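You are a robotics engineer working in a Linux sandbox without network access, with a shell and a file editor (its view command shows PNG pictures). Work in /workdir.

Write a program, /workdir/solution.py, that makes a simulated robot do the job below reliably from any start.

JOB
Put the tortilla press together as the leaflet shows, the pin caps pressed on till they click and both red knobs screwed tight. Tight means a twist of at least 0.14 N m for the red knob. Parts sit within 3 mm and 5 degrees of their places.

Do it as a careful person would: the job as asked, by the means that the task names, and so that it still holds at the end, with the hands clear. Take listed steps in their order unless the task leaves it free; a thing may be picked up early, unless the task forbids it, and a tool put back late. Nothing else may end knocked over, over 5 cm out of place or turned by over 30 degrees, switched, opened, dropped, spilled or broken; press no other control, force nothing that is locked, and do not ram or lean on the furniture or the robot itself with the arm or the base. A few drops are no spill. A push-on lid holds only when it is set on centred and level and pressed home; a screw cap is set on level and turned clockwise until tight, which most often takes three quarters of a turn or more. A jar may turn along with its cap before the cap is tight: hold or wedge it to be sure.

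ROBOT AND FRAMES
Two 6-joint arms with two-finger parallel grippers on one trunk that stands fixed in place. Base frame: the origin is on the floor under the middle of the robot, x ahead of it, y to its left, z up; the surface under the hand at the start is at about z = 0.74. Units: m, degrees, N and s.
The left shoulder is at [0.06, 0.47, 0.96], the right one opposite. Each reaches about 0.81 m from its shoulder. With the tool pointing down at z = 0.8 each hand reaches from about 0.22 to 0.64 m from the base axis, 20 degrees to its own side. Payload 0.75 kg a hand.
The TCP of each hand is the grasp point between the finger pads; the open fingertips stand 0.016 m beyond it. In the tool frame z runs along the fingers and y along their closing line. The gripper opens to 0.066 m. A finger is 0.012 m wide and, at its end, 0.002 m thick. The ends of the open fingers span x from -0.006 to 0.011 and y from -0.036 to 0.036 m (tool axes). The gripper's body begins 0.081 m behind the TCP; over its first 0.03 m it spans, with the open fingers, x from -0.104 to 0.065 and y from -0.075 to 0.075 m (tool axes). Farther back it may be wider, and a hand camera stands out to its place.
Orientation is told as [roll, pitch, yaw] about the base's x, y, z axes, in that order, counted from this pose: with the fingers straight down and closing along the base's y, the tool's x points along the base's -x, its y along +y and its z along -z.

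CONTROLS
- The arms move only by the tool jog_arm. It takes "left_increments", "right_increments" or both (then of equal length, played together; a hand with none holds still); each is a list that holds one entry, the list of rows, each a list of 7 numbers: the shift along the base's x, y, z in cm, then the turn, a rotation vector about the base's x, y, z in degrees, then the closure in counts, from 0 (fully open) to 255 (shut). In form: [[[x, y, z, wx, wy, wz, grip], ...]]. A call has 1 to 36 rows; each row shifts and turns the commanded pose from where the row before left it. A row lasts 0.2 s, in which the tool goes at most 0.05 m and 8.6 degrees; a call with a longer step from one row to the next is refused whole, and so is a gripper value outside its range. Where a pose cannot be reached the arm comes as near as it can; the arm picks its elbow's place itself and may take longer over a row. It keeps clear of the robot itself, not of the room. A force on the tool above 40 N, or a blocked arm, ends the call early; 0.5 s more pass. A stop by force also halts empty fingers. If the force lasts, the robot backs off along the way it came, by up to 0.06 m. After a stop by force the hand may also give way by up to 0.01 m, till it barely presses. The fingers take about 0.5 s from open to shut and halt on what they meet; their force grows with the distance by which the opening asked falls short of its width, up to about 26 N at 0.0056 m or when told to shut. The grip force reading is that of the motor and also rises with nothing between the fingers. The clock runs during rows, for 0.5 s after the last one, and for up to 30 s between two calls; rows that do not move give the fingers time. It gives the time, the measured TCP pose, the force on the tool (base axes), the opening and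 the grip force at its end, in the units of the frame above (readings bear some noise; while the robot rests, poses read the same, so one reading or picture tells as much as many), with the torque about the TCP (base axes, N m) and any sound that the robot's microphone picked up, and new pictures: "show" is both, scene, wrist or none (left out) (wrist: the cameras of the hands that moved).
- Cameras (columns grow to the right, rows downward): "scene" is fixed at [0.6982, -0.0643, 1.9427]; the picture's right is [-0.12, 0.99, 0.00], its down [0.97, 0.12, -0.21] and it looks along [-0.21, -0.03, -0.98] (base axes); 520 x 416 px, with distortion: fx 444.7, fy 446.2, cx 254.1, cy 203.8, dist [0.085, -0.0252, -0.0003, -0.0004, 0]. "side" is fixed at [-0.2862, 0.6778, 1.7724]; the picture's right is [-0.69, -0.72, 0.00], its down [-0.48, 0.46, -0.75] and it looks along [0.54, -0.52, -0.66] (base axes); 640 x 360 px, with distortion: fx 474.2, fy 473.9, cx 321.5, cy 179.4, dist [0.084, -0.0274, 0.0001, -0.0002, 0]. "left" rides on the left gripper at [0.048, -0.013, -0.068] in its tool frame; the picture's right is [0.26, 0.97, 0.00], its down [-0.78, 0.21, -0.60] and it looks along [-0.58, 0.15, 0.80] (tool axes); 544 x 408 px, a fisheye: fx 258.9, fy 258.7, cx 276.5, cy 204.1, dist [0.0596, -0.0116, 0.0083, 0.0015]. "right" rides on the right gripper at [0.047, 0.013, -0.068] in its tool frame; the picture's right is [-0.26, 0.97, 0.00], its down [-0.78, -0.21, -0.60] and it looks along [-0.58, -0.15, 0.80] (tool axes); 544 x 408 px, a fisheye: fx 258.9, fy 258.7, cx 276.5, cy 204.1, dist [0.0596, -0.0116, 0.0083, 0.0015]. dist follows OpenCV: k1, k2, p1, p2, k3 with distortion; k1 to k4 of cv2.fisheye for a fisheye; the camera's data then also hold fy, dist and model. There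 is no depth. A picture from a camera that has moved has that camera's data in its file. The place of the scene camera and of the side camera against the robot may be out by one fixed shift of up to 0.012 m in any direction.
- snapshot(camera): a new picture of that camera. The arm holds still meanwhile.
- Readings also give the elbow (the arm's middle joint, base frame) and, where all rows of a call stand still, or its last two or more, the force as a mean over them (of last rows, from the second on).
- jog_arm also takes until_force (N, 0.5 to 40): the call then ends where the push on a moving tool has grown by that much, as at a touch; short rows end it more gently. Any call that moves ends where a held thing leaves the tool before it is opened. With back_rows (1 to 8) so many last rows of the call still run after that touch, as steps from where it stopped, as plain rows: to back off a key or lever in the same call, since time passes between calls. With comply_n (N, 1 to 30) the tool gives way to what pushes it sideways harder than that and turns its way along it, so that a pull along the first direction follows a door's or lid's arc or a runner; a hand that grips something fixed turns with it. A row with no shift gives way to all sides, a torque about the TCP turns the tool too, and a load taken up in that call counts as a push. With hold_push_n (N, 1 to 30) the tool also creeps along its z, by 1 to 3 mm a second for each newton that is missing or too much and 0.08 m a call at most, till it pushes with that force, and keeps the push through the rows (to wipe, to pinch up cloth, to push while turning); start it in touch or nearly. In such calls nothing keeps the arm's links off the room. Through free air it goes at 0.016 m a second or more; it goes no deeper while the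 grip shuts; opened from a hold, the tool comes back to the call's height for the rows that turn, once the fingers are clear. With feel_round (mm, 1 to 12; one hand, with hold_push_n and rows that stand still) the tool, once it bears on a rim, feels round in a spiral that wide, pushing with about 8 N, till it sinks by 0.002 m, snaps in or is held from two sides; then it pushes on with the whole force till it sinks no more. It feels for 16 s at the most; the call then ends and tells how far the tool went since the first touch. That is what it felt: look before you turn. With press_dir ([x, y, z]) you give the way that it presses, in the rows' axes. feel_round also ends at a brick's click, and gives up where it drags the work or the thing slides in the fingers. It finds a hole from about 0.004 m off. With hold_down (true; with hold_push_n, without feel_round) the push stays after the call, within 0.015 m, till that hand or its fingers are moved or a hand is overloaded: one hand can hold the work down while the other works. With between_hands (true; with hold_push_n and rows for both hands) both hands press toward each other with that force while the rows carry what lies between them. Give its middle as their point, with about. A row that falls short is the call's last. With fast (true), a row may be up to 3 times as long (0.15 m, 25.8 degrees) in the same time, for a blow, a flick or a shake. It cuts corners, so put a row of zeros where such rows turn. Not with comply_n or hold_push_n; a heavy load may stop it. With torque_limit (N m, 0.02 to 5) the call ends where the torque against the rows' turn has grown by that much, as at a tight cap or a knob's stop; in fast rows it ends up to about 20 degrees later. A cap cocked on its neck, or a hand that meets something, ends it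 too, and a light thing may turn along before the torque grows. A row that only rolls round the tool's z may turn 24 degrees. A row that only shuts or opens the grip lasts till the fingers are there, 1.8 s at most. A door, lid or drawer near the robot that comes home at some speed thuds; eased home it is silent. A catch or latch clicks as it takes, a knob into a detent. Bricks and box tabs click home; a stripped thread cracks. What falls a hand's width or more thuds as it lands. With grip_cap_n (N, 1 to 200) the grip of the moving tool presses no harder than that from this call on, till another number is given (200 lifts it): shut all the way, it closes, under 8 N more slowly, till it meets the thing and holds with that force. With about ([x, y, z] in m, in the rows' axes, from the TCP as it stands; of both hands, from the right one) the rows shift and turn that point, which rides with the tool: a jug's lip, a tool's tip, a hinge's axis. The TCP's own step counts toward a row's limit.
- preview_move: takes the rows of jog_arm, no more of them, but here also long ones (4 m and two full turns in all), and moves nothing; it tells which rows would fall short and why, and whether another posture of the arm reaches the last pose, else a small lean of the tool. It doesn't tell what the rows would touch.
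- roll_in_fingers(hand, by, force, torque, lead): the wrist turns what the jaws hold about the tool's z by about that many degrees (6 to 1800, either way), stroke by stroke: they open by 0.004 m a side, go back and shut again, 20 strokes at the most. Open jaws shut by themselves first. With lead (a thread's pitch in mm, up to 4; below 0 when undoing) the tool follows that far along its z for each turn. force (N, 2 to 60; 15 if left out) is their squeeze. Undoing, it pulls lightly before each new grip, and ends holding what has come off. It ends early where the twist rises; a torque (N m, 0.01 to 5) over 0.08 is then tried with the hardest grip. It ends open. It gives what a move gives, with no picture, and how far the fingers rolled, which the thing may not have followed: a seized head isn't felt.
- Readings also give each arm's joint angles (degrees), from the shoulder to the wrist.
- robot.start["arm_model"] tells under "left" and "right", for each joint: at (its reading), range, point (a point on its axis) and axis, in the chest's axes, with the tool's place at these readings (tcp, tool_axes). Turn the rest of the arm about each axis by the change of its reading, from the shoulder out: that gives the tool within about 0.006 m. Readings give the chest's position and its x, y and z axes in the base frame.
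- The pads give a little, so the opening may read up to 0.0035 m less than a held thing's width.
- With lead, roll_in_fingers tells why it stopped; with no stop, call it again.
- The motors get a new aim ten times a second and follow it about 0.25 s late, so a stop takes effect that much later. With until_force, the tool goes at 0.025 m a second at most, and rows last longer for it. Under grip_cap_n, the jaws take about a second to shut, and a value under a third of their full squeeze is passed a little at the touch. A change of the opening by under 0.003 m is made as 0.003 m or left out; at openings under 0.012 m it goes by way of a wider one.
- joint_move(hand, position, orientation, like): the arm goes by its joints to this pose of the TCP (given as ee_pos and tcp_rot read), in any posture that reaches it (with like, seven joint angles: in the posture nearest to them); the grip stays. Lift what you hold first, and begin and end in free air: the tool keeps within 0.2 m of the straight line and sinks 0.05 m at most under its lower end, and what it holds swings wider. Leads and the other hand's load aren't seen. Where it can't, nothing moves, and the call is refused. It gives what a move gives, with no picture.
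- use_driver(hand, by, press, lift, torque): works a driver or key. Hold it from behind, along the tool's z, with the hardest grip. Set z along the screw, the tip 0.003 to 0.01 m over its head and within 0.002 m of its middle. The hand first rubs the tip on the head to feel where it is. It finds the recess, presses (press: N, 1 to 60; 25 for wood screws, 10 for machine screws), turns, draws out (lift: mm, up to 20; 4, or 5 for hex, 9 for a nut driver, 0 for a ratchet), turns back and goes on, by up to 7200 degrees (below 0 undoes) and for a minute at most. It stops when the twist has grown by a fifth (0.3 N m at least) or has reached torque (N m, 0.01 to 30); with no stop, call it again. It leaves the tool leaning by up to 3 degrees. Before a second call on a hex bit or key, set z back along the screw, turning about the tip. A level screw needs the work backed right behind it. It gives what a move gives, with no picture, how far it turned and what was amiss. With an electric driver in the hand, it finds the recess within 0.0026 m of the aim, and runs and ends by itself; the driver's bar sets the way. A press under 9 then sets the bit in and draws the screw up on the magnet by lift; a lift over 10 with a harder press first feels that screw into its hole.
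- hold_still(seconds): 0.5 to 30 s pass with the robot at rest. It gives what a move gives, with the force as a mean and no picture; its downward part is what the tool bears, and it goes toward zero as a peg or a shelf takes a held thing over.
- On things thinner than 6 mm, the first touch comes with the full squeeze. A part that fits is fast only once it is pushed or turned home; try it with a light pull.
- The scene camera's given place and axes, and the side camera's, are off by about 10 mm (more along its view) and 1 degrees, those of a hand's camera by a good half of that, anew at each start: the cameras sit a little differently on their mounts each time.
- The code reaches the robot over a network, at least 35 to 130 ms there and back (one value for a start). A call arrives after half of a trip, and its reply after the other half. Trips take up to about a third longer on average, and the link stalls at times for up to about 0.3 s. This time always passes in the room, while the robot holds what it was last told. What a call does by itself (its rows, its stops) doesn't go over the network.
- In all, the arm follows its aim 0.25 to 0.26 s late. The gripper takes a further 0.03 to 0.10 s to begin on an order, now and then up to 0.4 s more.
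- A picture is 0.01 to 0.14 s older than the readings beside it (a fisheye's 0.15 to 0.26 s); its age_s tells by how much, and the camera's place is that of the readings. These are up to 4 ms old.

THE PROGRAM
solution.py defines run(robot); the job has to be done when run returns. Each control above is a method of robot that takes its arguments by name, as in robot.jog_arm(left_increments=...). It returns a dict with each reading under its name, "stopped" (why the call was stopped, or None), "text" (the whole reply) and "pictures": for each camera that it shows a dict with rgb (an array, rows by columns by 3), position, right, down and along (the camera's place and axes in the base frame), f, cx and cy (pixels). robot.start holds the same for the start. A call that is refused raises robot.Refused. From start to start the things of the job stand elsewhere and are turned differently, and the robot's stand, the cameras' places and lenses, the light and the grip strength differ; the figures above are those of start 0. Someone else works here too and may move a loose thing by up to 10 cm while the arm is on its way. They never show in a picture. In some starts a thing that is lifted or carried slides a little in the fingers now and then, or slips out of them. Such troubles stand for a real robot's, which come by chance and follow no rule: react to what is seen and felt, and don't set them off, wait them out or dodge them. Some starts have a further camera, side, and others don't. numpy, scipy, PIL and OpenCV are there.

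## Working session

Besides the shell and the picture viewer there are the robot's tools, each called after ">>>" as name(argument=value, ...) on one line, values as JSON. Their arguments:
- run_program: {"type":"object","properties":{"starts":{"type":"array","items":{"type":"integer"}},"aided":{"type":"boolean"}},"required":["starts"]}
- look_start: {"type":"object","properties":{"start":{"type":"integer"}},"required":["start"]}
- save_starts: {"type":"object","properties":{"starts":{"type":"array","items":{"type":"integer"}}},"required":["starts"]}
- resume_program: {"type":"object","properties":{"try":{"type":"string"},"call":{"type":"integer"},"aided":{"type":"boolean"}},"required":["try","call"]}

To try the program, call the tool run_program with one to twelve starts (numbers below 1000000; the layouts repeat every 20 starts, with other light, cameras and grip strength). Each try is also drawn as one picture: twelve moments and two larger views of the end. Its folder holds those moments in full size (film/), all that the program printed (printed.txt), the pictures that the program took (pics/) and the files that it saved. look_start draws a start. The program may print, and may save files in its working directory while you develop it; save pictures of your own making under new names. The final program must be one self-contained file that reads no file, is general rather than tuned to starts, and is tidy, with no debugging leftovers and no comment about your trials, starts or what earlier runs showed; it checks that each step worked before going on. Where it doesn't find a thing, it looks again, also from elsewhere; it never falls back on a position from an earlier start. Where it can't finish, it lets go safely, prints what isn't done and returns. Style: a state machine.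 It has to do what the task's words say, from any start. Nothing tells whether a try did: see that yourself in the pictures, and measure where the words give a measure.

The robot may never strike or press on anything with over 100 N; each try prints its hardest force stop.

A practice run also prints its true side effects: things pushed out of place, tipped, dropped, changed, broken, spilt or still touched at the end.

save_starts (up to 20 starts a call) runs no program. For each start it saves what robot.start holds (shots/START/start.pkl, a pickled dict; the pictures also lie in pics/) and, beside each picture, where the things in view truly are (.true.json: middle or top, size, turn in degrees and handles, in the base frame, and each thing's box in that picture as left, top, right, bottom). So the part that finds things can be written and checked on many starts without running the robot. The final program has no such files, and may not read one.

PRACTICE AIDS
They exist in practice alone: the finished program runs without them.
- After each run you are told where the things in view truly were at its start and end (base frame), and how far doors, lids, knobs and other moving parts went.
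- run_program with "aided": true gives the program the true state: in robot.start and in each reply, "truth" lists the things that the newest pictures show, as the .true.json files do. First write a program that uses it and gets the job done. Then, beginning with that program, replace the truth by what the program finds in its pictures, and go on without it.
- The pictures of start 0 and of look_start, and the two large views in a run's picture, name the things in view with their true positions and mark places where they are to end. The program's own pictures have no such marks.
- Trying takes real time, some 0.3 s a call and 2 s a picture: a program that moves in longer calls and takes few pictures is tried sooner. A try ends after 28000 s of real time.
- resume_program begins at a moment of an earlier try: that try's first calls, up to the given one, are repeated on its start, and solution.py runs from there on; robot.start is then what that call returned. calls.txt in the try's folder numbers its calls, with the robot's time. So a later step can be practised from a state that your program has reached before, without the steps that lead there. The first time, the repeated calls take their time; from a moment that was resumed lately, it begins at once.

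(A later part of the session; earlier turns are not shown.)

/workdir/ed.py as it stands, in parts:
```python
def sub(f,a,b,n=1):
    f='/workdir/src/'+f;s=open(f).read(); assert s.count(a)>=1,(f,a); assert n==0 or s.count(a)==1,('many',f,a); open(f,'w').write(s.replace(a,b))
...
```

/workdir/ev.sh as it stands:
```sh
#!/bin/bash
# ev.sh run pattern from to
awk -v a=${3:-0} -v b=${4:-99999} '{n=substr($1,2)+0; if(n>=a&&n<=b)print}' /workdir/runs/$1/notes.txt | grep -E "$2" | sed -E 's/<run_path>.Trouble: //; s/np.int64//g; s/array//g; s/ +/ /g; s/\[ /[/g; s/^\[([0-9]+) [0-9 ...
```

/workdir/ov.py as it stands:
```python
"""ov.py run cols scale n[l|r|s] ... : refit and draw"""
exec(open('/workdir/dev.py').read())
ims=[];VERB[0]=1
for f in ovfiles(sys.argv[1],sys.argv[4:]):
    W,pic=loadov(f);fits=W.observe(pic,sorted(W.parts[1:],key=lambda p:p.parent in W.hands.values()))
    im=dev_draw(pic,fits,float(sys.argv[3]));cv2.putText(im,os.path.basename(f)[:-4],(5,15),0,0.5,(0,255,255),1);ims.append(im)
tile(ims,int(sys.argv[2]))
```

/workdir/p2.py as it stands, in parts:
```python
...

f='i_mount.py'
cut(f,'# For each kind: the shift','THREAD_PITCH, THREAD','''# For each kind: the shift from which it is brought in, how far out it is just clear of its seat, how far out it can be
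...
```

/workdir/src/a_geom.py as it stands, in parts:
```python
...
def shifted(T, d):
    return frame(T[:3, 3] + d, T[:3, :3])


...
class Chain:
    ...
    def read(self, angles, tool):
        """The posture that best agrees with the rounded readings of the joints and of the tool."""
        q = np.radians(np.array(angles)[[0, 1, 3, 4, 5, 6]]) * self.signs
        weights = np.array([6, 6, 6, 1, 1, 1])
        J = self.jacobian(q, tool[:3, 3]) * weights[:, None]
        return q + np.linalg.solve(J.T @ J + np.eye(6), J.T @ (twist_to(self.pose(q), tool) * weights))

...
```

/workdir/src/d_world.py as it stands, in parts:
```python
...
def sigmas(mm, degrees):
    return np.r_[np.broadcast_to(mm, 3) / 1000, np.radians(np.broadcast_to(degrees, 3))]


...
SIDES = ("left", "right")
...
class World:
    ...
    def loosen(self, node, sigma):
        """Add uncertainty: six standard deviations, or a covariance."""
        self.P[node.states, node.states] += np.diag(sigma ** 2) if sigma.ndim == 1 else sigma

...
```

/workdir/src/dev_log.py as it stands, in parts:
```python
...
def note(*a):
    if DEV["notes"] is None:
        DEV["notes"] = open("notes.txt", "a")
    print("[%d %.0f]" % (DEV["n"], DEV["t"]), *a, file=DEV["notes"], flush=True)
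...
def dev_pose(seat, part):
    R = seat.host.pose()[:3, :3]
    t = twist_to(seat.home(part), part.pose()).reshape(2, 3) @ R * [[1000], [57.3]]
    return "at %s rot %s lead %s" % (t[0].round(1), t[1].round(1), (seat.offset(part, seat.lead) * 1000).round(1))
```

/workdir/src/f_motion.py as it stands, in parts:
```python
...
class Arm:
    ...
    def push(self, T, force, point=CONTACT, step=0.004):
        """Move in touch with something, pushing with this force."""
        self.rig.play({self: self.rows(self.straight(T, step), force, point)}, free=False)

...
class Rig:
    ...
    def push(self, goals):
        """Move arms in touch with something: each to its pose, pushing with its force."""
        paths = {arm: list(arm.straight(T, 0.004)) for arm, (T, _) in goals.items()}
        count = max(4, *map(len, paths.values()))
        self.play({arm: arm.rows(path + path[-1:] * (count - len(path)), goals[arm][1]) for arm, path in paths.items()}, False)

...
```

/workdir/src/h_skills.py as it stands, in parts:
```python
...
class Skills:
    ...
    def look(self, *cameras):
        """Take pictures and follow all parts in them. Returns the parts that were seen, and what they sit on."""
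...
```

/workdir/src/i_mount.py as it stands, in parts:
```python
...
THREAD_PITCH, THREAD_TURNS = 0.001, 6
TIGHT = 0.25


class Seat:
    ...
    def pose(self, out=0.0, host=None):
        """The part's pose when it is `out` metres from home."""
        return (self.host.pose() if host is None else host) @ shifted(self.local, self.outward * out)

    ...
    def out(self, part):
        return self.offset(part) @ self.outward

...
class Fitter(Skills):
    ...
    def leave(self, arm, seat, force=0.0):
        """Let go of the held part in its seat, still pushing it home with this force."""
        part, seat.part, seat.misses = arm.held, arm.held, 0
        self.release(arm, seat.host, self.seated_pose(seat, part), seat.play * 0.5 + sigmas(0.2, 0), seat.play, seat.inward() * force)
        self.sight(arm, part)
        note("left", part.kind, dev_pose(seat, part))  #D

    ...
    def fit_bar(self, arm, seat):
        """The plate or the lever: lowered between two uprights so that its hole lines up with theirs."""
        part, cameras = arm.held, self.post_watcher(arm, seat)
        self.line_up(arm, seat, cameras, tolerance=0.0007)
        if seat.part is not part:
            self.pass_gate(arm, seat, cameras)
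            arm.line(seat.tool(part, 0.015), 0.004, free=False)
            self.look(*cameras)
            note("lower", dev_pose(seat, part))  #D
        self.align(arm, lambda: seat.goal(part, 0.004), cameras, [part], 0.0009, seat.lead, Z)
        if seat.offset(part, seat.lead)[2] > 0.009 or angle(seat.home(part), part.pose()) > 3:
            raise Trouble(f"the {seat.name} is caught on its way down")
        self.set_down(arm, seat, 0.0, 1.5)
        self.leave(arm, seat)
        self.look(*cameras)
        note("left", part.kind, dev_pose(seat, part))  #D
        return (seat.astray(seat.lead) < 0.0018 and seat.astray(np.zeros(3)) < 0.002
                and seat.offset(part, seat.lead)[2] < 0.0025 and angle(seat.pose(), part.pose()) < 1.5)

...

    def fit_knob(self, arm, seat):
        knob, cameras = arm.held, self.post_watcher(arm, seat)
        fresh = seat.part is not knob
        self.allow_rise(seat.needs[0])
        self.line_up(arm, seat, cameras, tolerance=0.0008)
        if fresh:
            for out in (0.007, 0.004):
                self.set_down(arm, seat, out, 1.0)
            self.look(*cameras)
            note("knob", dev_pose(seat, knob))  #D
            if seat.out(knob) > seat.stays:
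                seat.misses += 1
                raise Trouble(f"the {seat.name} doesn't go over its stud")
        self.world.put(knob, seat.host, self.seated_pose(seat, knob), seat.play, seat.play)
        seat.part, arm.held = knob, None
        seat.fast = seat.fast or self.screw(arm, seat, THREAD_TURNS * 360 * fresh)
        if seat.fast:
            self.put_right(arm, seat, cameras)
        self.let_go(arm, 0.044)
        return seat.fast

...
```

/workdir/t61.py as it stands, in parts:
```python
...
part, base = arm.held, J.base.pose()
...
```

View /workdir/v/a.png

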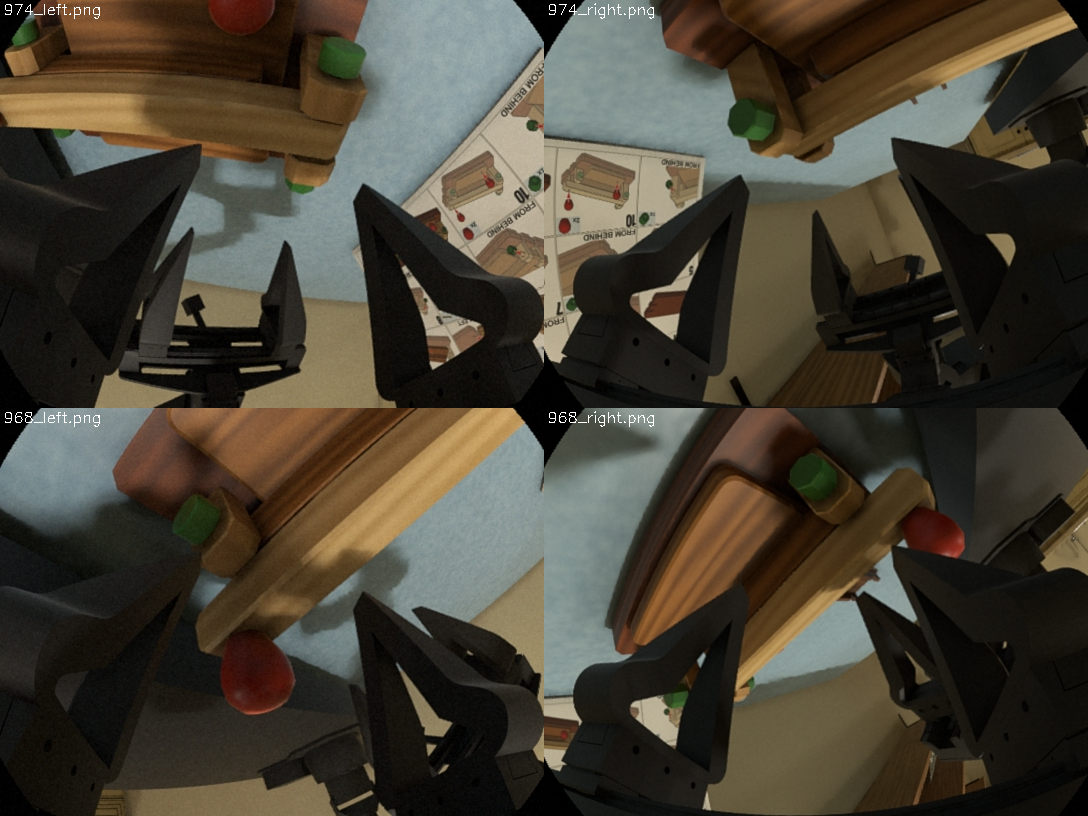

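```bash
cd /workdir && W=120 ./ev.sh 035_start96 "gripped pin|look .*pin:" 280 345 | head -40
```

```text
281 look left base:0.92/75/0.3 rest:0.79/22/0.3 short:0.75/21/0.3 short:0.98/34/0.3 pin:0.71/28/0.3 pin:0.81/10/0.3 plat
281 look right base:1.00/25/0.7 lever:0.95/53/0.4 rest:0.94/60/0.5 short:1.00/24/0.6 pin:0.99/46/0.4 pin:0.93/54/0.6 pla
286 look right base:1.00/68/0.8 lever:0.94/71/0.5 rest:0.94/42/0.9 tall:0.88/22/1.0 tall:0.88/36/0.5 short:0.94/29/1.0 s
287 look left base:0.92/92/0.6 !lever:0.31/12/0.1 rest:0.87/35/0.2 tall:0.96/24/0.4 tall:1.00/14/0.3 short:0.80/35/0.5 s
287 look right base:1.00/68/0.3 lever:0.89/69/0.3 rest:0.96/42/0.7 tall:0.94/22/0.6 tall:0.93/35/0.7 short:0.95/30/0.6 s
292 look left base:1.00/56/1.6 rest:0.88/95/2.3 pin:0.99/81/0.9 pin:0.89/67/0.7 knob:1.00/27/0.3 plate:0.96/78/0.9
294 look left base:1.00/52/1.2 rest:0.90/90/1.5 pin:0.98/84/0.9 pin:0.93/48/0.6 knob:1.00/29/0.5 !plate:0.12/35/1.1
296 gripped pin 20.3 force 31.0
301 look left base:0.97/119/2.0 rest:0.96/47/2.1 tall:1.00/20/0.5 cap:1.00/11/1.0 plate:0.94/100/0.9 pin:0.87/76/0.3 !le
301 look right base:0.98/23/0.7 lever:0.78/53/0.3 rest:0.82/33/0.9 tall:1.00/26/0.3 tall:1.00/23/0.2 short:0.91/28/0.7 s
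303 look left base:0.98/111/1.8 lever:0.75/20/0.3 rest:0.94/50/1.7 tall:1.00/12/0.2 short:0.88/16/0.8 plate:0.91/84/0.6 
303 look right base:0.98/23/0.4 lever:0.65/53/0.5 rest:0.78/24/0.6 tall:1.00/26/0.5 tall:1.00/23/0.2 short:0.88/28/0.8 s
304 look left base:0.99/111/1.3 lever:0.66/21/0.5 rest:0.98/50/1.0 tall:1.00/12/0.1 short:0.88/17/0.5 plate:0.90/83/0.5 
304 look right base:0.98/24/0.2 rest:0.78/24/0.5 tall:1.00/26/0.3 tall:1.00/23/0.2 short:0.81/27/0.6 short:0.98/27/0.3 p
308 look left base:0.98/118/1.5 lever:0.72/17/0.2 rest:0.95/46/1.4 short:0.94/17/0.7 plate:0.65/78/0.6 pin:0.94/75/0.8
308 look right base:0.98/24/0.2 lever:0.77/53/0.2 rest:0.73/17/0.5 tall:1.00/26/0.2 tall:1.00/23/0.3 short:0.93/26/0.6 s
310 look left base:0.98/119/1.5 lever:0.70/16/0.4 rest:0.92/39/0.8 short:0.88/17/0.6 plate:0.85/87/0.5 pin:0.95/74/0.7
310 look right base:0.99/23/0.2 lever:0.81/53/0.5 rest:0.61/15/0.4 tall:1.00/26/0.3 tall:1.00/23/0.3 short:0.93/27/0.4 s
312 look left base:1.00/120/1.4 lever:0.77/13/0.1 rest:0.93/34/1.0 short:0.81/21/0.5 plate:0.72/91/0.5 pin:0.95/75/0.6
312 look right base:0.99/23/0.2 lever:0.76/53/0.4 rest:0.61/15/0.5 tall:1.00/26/0.3 tall:1.00/23/0.2 short:0.91/26/0.3 s
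314 look left base:1.00/124/1.3 rest:0.87/23/0.6 tall:1.00/12/0.1 short:0.96/17/0.8 plate:0.74/99/0.6 pin:0.97/68/0.2
314 look right base:0.98/23/0.2 lever:0.77/53/0.5 rest:0.67/18/0.5 tall:1.00/26/0.3 tall:1.00/23/0.4 short:0.77/24/0.4 s
316 look left base:1.00/124/1.1 tall:1.00/13/0.1 short:0.85/17/1.1 plate:0.85/105/0.7 pin:0.98/68/0.4
316 look right base:0.98/21/0.4 rest:0.70/20/0.5 tall:1.00/26/0.4 tall:1.00/23/0.5 short:0.92/26/0.3 short:0.94/26/0.5 p
318 look left base:1.00/122/1.0 tall:1.00/18/0.1 short:0.96/17/0.5 plate:0.85/104/0.8 pin:0.98/66/0.4
318 look right base:0.98/22/0.4 rest:0.76/25/0.4 tall:1.00/26/0.3 tall:1.00/23/0.5 short:0.92/26/0.5 short:0.99/26/0.3 p
320 look left base:0.98/125/0.8 tall:1.00/20/0.2 short:0.94/16/1.0 plate:0.94/106/0.7 pin:0.95/64/0.4
320 look right base:0.98/23/0.5 rest:0.79/26/0.4 tall:1.00/26/0.2 tall:1.00/23/0.3 short:0.96/27/0.7 short:0.97/26/0.4 p
322 look left base:1.00/121/0.9 tall:0.96/27/1.0 short:0.94/16/1.6 plate:0.95/112/0.8 pin:0.96/63/0.2
322 look right base:0.98/23/0.4 rest:0.77/24/0.6 tall:1.00/26/0.1 tall:1.00/23/0.3 short:0.89/27/1.0 short:0.96/25/0.4 p
324 look left base:1.00/112/0.9 tall:1.00/32/1.0 short:0.87/16/1.1 short:0.82/11/0.6 plate:0.97/117/0.6 pin:0.95/58/0.1
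324 look right base:0.98/19/0.3 rest:0.74/25/0.3 tall:1.00/26/0.3 tall:1.00/23/0.4 short:0.95/27/0.6 short:0.98/26/0.3 p
326 look left base:0.99/115/1.0 tall:0.97/36/0.9 short:0.81/16/0.6 short:0.83/12/0.6 plate:0.99/117/0.6 pin:0.94/53/0.3
326 look right base:0.98/19/0.4 rest:0.74/25/0.3 tall:1.00/26/0.5 tall:1.00/23/0.5 short:0.94/28/0.4 short:0.98/27/0.3 p
328 look left base:1.00/117/0.7 tall:0.95/39/0.7 short:0.92/17/0.8 short:0.92/12/0.6 plate:0.98/116/0.5 pin:0.96/54/0.2
328 look right base:0.98/20/0.3 rest:0.75/26/0.3 tall:1.00/26/0.2 tall:1.00/23/0.3 short:0.80/28/0.6 short:0.96/25/0.3 p
330 look left base:1.00/116/0.9 tall:0.95/44/0.7 short:0.95/29/0.4 short:1.00/13/0.6 plate:0.97/114/0.6 pin:0.96/57/0.4
330 look right base:1.00/22/0.3 rest:0.76/28/0.4 tall:1.00/26/0.2 tall:1.00/23/0.4 short:0.88/27/0.3 short:0.96/25/0.3 p
332 look left base:0.99/119/0.6 tall:0.95/42/0.7 short:0.89/59/2.1 short:0.91/11/0.7 plate:0.92/130/0.8 pin:0.96/58/0.3
332 look right base:0.99/22/0.4 rest:0.78/30/0.4 tall:1.00/26/0.3 tall:1.00/23/0.4 short:0.90/28/0.3 short:0.97/26/0.2 p
```

```bash
cd /workdir && export OMP_NUM_THREADS=1 && python3 ov.py 035_start96 2 1.5 294l 301l 340l 395l 2>&1 | tail -3 | cut -c1-200
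```

```text
(no output)
```

View /workdir/v/a.png

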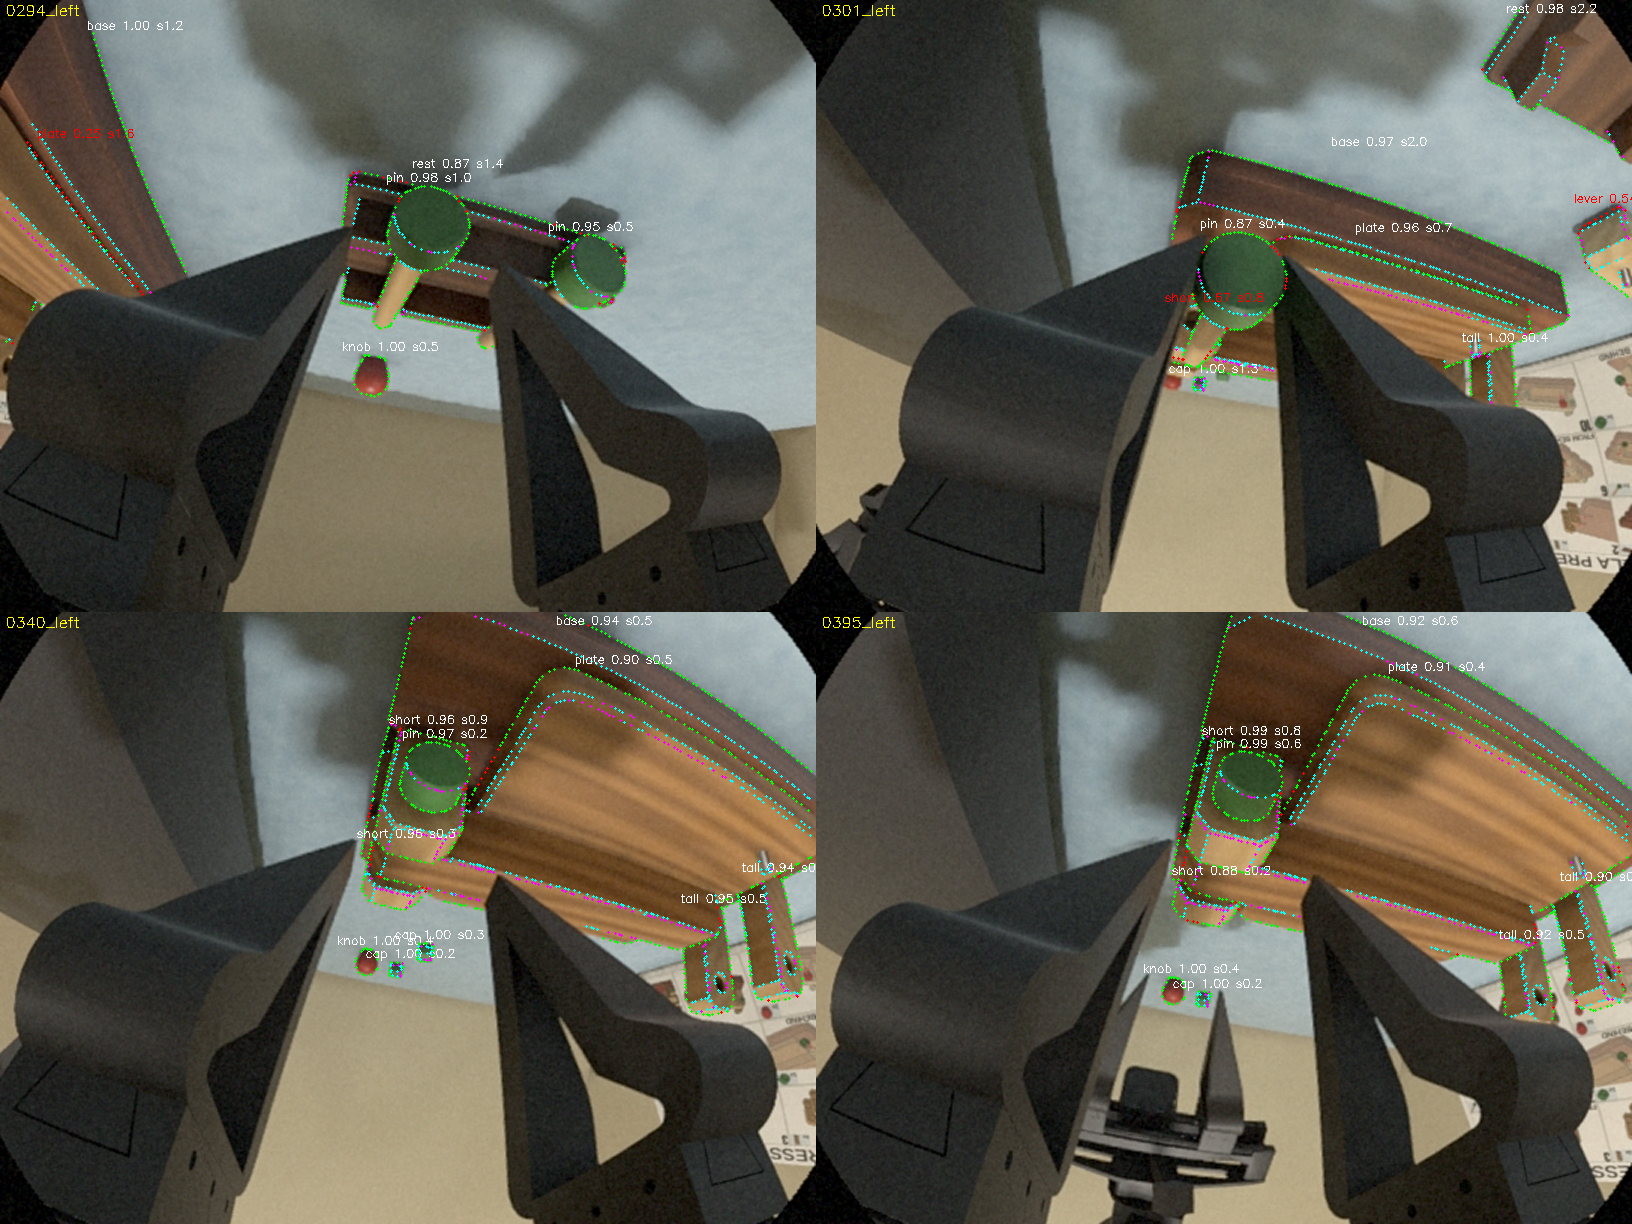

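```bash
cd /workdir && cat src/dev_log.py; cat resume.txt; cat resume_knob.py; ls runs/035_start96/ck | tr '\n' ' '; cat ed.py; cat build.py
```

```text
# ---- development only
import pickle, time, os, io, zlib, traceback, json
np.set_printoptions(precision=3, suppress=True, linewidth=220)
MARKS = __import__("collections").deque(maxlen=500)
DEV = {"t": 0.0, "n": 0, "pic": 0, "notes": None}
def note(*a):
    if DEV["notes"] is None:
        DEV["notes"] = open("notes.txt", "a")
    print("[%d %.0f]" % (DEV["n"], DEV["t"]), *a, file=DEV["notes"], flush=True)
class Logged:
    def __init__(s, robot):
        s._r = robot; s.start = robot.start; s.Refused = robot.Refused; s.f = open("log.pkl", "wb"); s._put("start", {}, robot.start)
    def _put(s, name, k, d):
        e = {a: b for a, b in d.items() if a != "pictures"}
        DEV["t"] = d.get("time", DEV["t"])
        job = DEV.get("job")
        extra = {a.side: (a.aim, a.meant) for a in job.arms.values()} if job else None
        pickle.dump((name, k, e, extra, DEV["n"]), s.f); s.f.flush()
        if d.get("stopped"): note("STOPPED", d["stopped"])
        odd = [l for l in d.get("text", "").split("\n") if not l.startswith(("time:", "left", "right", "chest", "hardest", "stops so far"))]
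        if odd and name != "snapshot" and name != "start": note("TEXT", odd)
    def __getattr__(s, name):
        def f(**k):
            d = getattr(s._r, name)(**k); DEV["n"] += 1; s._put(name, k, d); return d
        return f
def _named():
    G = globals(); m = {}
    for k, v in G.items():
        if isinstance(v, (type, Shape)) and getattr(v, "__module__", None) == G.get("__name__"): m["g:" + k] = v
    for k, v in SHAPES.items(): m["s:" + k] = v
    for k, v in enumerate(LEVERS[1:]): m["l:%d" % k] = v
    return m
def dev_dumps(o):
    ids = {id(v): k for k, v in _named().items()}; b = io.BytesIO()
    class P(pickle.Pickler):
        def persistent_id(s, x):
            if isinstance(x, Logged): return "robot"
            if isinstance(x, Picture): return "none"
            return ids.get(id(x))
    P(b).dump(o); return b.getvalue()
def dev_loads(data, robot=None):
    m = _named(); m["robot"] = robot; m["none"] = None
    class U(pickle.Unpickler):
        def persistent_load(s, k): return m[k]
    return U(io.BytesIO(data)).load()
def dev_checkpoint(job, state):
    os.makedirs("ck", exist_ok=True); note("== STATE", state)
    open("ck/%04d.pkl" % DEV["n"], "wb").write(dev_dumps((job, state, DEV["t"], DEV["n"], DEV["pic"])))
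def dev_trouble():
    note("TROUBLE", traceback.format_exc().strip().split("\n")[-1], [f.name for f in traceback.extract_tb(__import__("sys").exc_info()[2])])
def dev_before(world):
    return dev_dumps(world)
def dev_draw(pic, fits, sc=1.5):
    im = cv2.resize((255 * (pic.raw[:, :, ::-1] / 255.) ** 0.7).astype(np.uint8), None, fx=sc, fy=sc, interpolation=cv2.INTER_CUBIC)
    for p, e in fits.items():
        uv = pic.project(apply(e.pose, e.points))
        for u, g, s in zip(uv, e.good, e.strong):
            c = ((0, 255, 0) if s else (255, 255, 0)) if g > 0.3 else ((0, 0, 255) if s else (255, 0, 255))
            cv2.circle(im, (int((u[0] + .5) * sc), int((u[1] + .5) * sc)), 1 if sc > 1.2 else 0, c, -1)
        c = uv.mean(0); cv2.putText(im, "%s %.2f s%.1f" % (p.kind, e.quality, e.surprise), (int(c[0] * sc) - 30, max(12, int(uv[:, 1].min() * sc) - 4)), 0, 0.4, (255, 255, 255) if e.taken else (0, 0, 255), 1)
    return im
def dev_overlay(world, pic, fits, before):
    os.makedirs("ov", exist_ok=True); DEV["pic"] += 1
    name = "ov/%04d_%s" % (DEV["n"], pic.camera)
    meta = dict(f=pic.focal[0], fy=pic.focal[1], cx=pic.centre[0], cy=pic.centre[1], dist=pic.dist, model="fisheye" if pic.fisheye else "x", rgb=cv2.imencode(".png", pic.raw, [cv2.IMWRITE_PNG_COMPRESSION, 1])[1])
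    pickle.dump((zlib.compress(before, 1), pic.camera, meta), open(name + ".pkl", "wb"))
    note("look", pic.camera, " ".join("%s%s:%.2f/%.0f/%.1f" % ("" if e.taken else "!", p.kind, e.quality, e.support, e.surprise) for p, e in fits.items() if e.support >= 10 and (pic.camera != "scene" or not e.taken)))
def dev_run(robot):
    robot = Logged(robot); state = "survey"
    if robot.start["time"] > 0:
        cands = [dev_loads(open("/workdir/runs/%s/ck/%04d.pkl" % (l.split()[0], int(l.split()[1])), "rb").read(), robot) for l in open("/workdir/resume.txt") if l.strip()]
        job, state, t, DEV["n"], DEV["pic"] = min(cands, key=lambda c: abs(c[2] - robot.start["time"]))
        note("resumed", t, robot.start["time"])
        old = job.world.state; job.world.set_state(job.world.read_state(robot.start))
        note("drift", [np.degrees(old[s][0] - job.world.state[s][0]) for s in SIDES])
    else:
        job = Job(robot)
    DEV["job"] = job
    try:
        if robot.start["time"] > 0 and os.path.exists("/workdir/resume.py"):
            env = dict(globals(), job=job, state=state, robot_time=robot.start["time"]); exec(open("/workdir/resume.py").read(), env); state = env["state"]
        job.run(state)
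    except Exception:
        note(traceback.format_exc()); print(traceback.format_exc()[-700:])
    note("final", [(p.kind, p.pose()[:3, 3].round(4).tolist()) for p in job.world.parts if p.known])
def dev_pose(seat, part):
    R = seat.host.pose()[:3, :3]
    t = twist_to(seat.home(part), part.pose()).reshape(2, 3) @ R * [[1000], [57.3]]
    return "at %s rot %s lead %s" % (t[0].round(1), t[1].round(1), (seat.offset(part, seat.lead) * 1000).round(1))
029_start51 503
job.search()
for i in range(5):
    note('KNOBS',[(p.known,p.pose()[:3,3],p.pose()[:3,2]) for p in job.world.of_kind('knob')])
    k=[p for p in job.world.of_kind('knob') if p.known and p.pose()[2,2]<0.9]
    if not k: break
    try:
        job.set_aside(k); job.take()
    except Trouble as t:
        dev_trouble(); job.recover()
    job.park(); job.look('scene'); job.forget_missing()
    if not all(p.known for p in job.world.of_kind('knob')): job.search()
state='end'
0000.pkl 0015.pkl 0018.pkl 0035.pkl 0037.pkl 0056.pkl 0058.pkl 0070.pkl 0072.pkl 0081.pkl 0110.pkl 0112.pkl 0122.pkl 0151.pkl 0153.pkl 0162.pkl 0192.pkl 0194.pkl 0205.pkl 0236.pkl 0238.pkl 0242.pkl 0245.pkl 0258.pkl 0287.pkl 0290.pkl 0299.pkl 0340.pkl 0343.pkl 0355.pkl 0395.pkl 0398.pkl 0402.pkl 0405.pkl 0415.pkl 0448.pkl 0451.pkl 0462.pkl 0504.pkl 0507.pkl 0517.pkl 0560.pkl 0563.pkl 0573.pkl 0737.pkl 0741.pkl 0749.pkl 0911.pkl 0914.pkl def sub(f,a,b,n=1):
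    f='/workdir/src/'+f;s=open(f).read(); assert s.count(a)>=1,(f,a); assert n==0 or s.count(a)==1,('many',f,a); open(f,'w').write(s.replace(a,b))
def cut(f,a,b,new):
    """replace from the start of a up to (not including) b"""
    f='/workdir/src/'+f;s=open(f).read();i=s.index(a);j=s.index(b,i+1) if b else len(s);open(f,'w').write(s[:i]+new+s[j:])
import glob,sys
final='final' in sys.argv
s=''.join(open(f).read() for f in sorted(glob.glob('/workdir/src/[a-z]_*.py')))
if final: s=''.join(l for l in s.splitlines(True) if not l.rstrip().endswith('#D'))
else: s+=open('/workdir/src/dev_log.py').read()
compile(s,'solution.py','exec');open('/workdir/solution.py','w').write(s);print(len(s.splitlines()),'lines')
```

```bash
cd /workdir && cat > /tmp/e.py <<'EOF'
exec(open('ed.py').read())
sub('i_mount.py','''                self.leave(arm, seat)
                self.leave(helper, pin_seat)
                return True
''','''                self.leave(arm, seat)
                self.drive_home(helper, seat)
                self.leave(helper, pin_seat, 0.7)
                return True
''')
sub('i_mount.py','''    def fit_knob(self, arm, seat):
''','''    def drive_home(self, arm, seat):
        """Pressing leaves the cap up against the rear upright: push the held pin on till its head is at the front one."""
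        cap, inward = seat.part, -seat.inward()
        for force in (0.7, 1.2, 1.7):
            arm.push(shifted(arm.pose(), inward * np.clip(0.001 - seat.out(cap), 0.0005, 0.003)), inward * force)
            self.world.loosen(cap, cap.play * 0.5)
            self.world.loosen(self.base, sigmas((0.7, 0.7, 0), (0, 0, 0.2)))
            self.look(*SIDES)
            note("drive %.1f" % force, dev_pose(seat, cap), dev_pose(seat.needs[0], arm.held), self.base.pose()[:2, 3] * 1000)  #D
            if seat.out(cap) > DRIVEN:
                return

    def fit_knob(self, arm, seat):
''')
sub('i_mount.py','TIGHT = 0.25\n','TIGHT = 0.25\nDRIVEN = 0.01\n')
EOF
python3 /tmp/e.py && python3 build.py && echo "035_start96 355" > resume.txt && printf "job.fit()\nstate='end'\n" > resume.py && grep -n "^ *35[3-7]\b" runs/035_start96/calls.txt | cut -c1-120
```

```text
3002 lines
353:353 626.3 s jog_arm
354:354 634.3 s jog_arm
355:355 635.3 s jog_arm
356:356 639.8 s jog_arm
357:357 640.6 s jog_arm
```

>>> resume_program(try="035_start96", call=355)

```text
start 96: the program ran to its end; ended at 697 s after 50 calls; force stops 0; side effects: none; picture: runs/036_start96/film.png
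truly, at the start (base frame, m): press base middle [0.524, -0.065, 0.756], turned -95.0 degrees; short upright middle [0.522, -0.246, 0.781], turned 10.0 degrees; tall upright middle [0.383, -0.048, 0.795], turned -31.0 degrees; short upright middle [0.328, -0.25, 0.781], turned 25.0 degrees; tall upright middle [0.39, 0.053, 0.795], turned -69.0 degrees; pressing plate middle [0.612, -0.45, 0.763], turned -170.0 degrees; press lever middle [0.589, 0.17, 0.759], turned 180.0 degrees; hinge pin middle [0.346, 0.279, 0.761], turned -79.0 degrees; hinge pin middle [0.357, 0.224, 0.761], turned -79.0 degrees; red knob middle [0.316, -0.405, 0.758], turned 133.0 degrees; red knob middle [0.58, 0.285, 0.758], turned 133.0 degrees; pin cap middle [0.378, -0.313, 0.751], turned -66.0 degrees; pin cap middle [0.37, -0.439, 0.751], turned -67.0 degrees; pin rest middle [0.354, 0.252, 0.751], turned -79.0 degrees; leaflet middle [0.774, -0.076, 0.873], turned -91.0 degrees
truly, at the end (base frame, m): press base middle [0.38, 0.018, 0.756], turned -175.0 degrees; short upright middle [0.273, -0.017, 0.781], turned -175.0 degrees; tall upright middle [0.491, 0.001, 0.795], turned 5.0 degrees; short upright middle [0.269, 0.035, 0.781], turned -175.0 degrees; tall upright middle [0.488, 0.053, 0.795], turned -176.0 degrees; pressing plate middle [0.361, 0.016, 0.795], turned -175.0 degrees; press lever middle [0.589, 0.17, 0.759], turned 180.0 degrees; hinge pin middle [0.347, 0.279, 0.761], turned -79.0 degrees; hinge pin middle [0.271, 0.009, 0.804], turned -175.0 degrees; red knob middle [0.316, -0.405, 0.758], turned 133.0 degrees; red knob middle [0.58, 0.285, 0.758], turned 133.0 degrees; pin cap middle [0.275, -0.038, 0.804], turned -175.0 degrees; pin cap middle [0.37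, -0.439, 0.751], turned -67.0 degrees; pin rest middle [0.354, 0.252, 0.751], turned -79.0 degrees
Not done: lever, lever's pin, lever's cap, plate's knob, lever's knob.
```

```bash
cd /workdir; W=170 ./ev.sh 036_start96 "drive|left (pin|cap)|press 0.0|feed"; python3 -c "
import numpy as np
a=np.radians(-175.3);x=np.array([np.cos(a),np.sin(a)]);y=np.array([-x[1],x[0]])
for n,p in dict(s1=(273,-17),s2=(269,35),pin=(271,9),cap=(275,-38),plate=(361,16)).items():
    d=np.array(p)-(380,18);print(n,(d@x).round(1),(d@y).round(1))"
```

```text
363 feed 0.5 at [0. -0.8 0.3] rot [0.5 0.1 0.9] lead [-1.5 -0.8 1.2] [375.397 17.129]
391 press 0.0 at [0. -0.7 -0.4] rot [0.1 -0.1 -0.3] lead [-0. -0.7 -0.4] at [-0.5 -1.3 0.7] rot [0.8 0.3 0.3] lead [-1. -1.3 2. ] [375.591 15.99 ] 0.0
395 left cap at [-0.1 -0.8 0. ] rot [-0.1 -0.1 -0.1] lead [-0.1 -0.8 0. ]
397 drive 0.7 at [-0.1 -0.3 0.1] rot [-0.2 -0.2 -0.3] lead [-0.1 -0.3 0.2] at [-0.3 -0.4 0.1] rot [0.7 0.1 0.5] lead [-1.2 -0.4 1.2] [375.644 15.756]
399 drive 1.2 at [0. -0.3 0.2] rot [-0.3 -0.2 -0.6] lead [-0.1 -0.3 0.2] at [-0.5 -0. 0.1] rot [0.7 0.2 0.4] lead [-1.1 -0. 1.3] [375.687 15.394]
401 drive 1.7 at [0.1 0. 0.4] rot [-0.5 -0.2 -0.6] lead [0. 0. 0.4] at [-0.6 0.2 0.2] rot [0.6 0.1 0.2] lead [-1. 0.2 1.2] [375.797 15.047]
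405 left pin at [-0.3 -0.3 0.1] rot [-0.1 0. 0.1] lead [-0.5 -0.3 -0. ]
s1 109.5 26.1
s2 109.2 -26.0
pin 109.4 0.0
cap 109.2 47.2
plate 19.1 0.4
```

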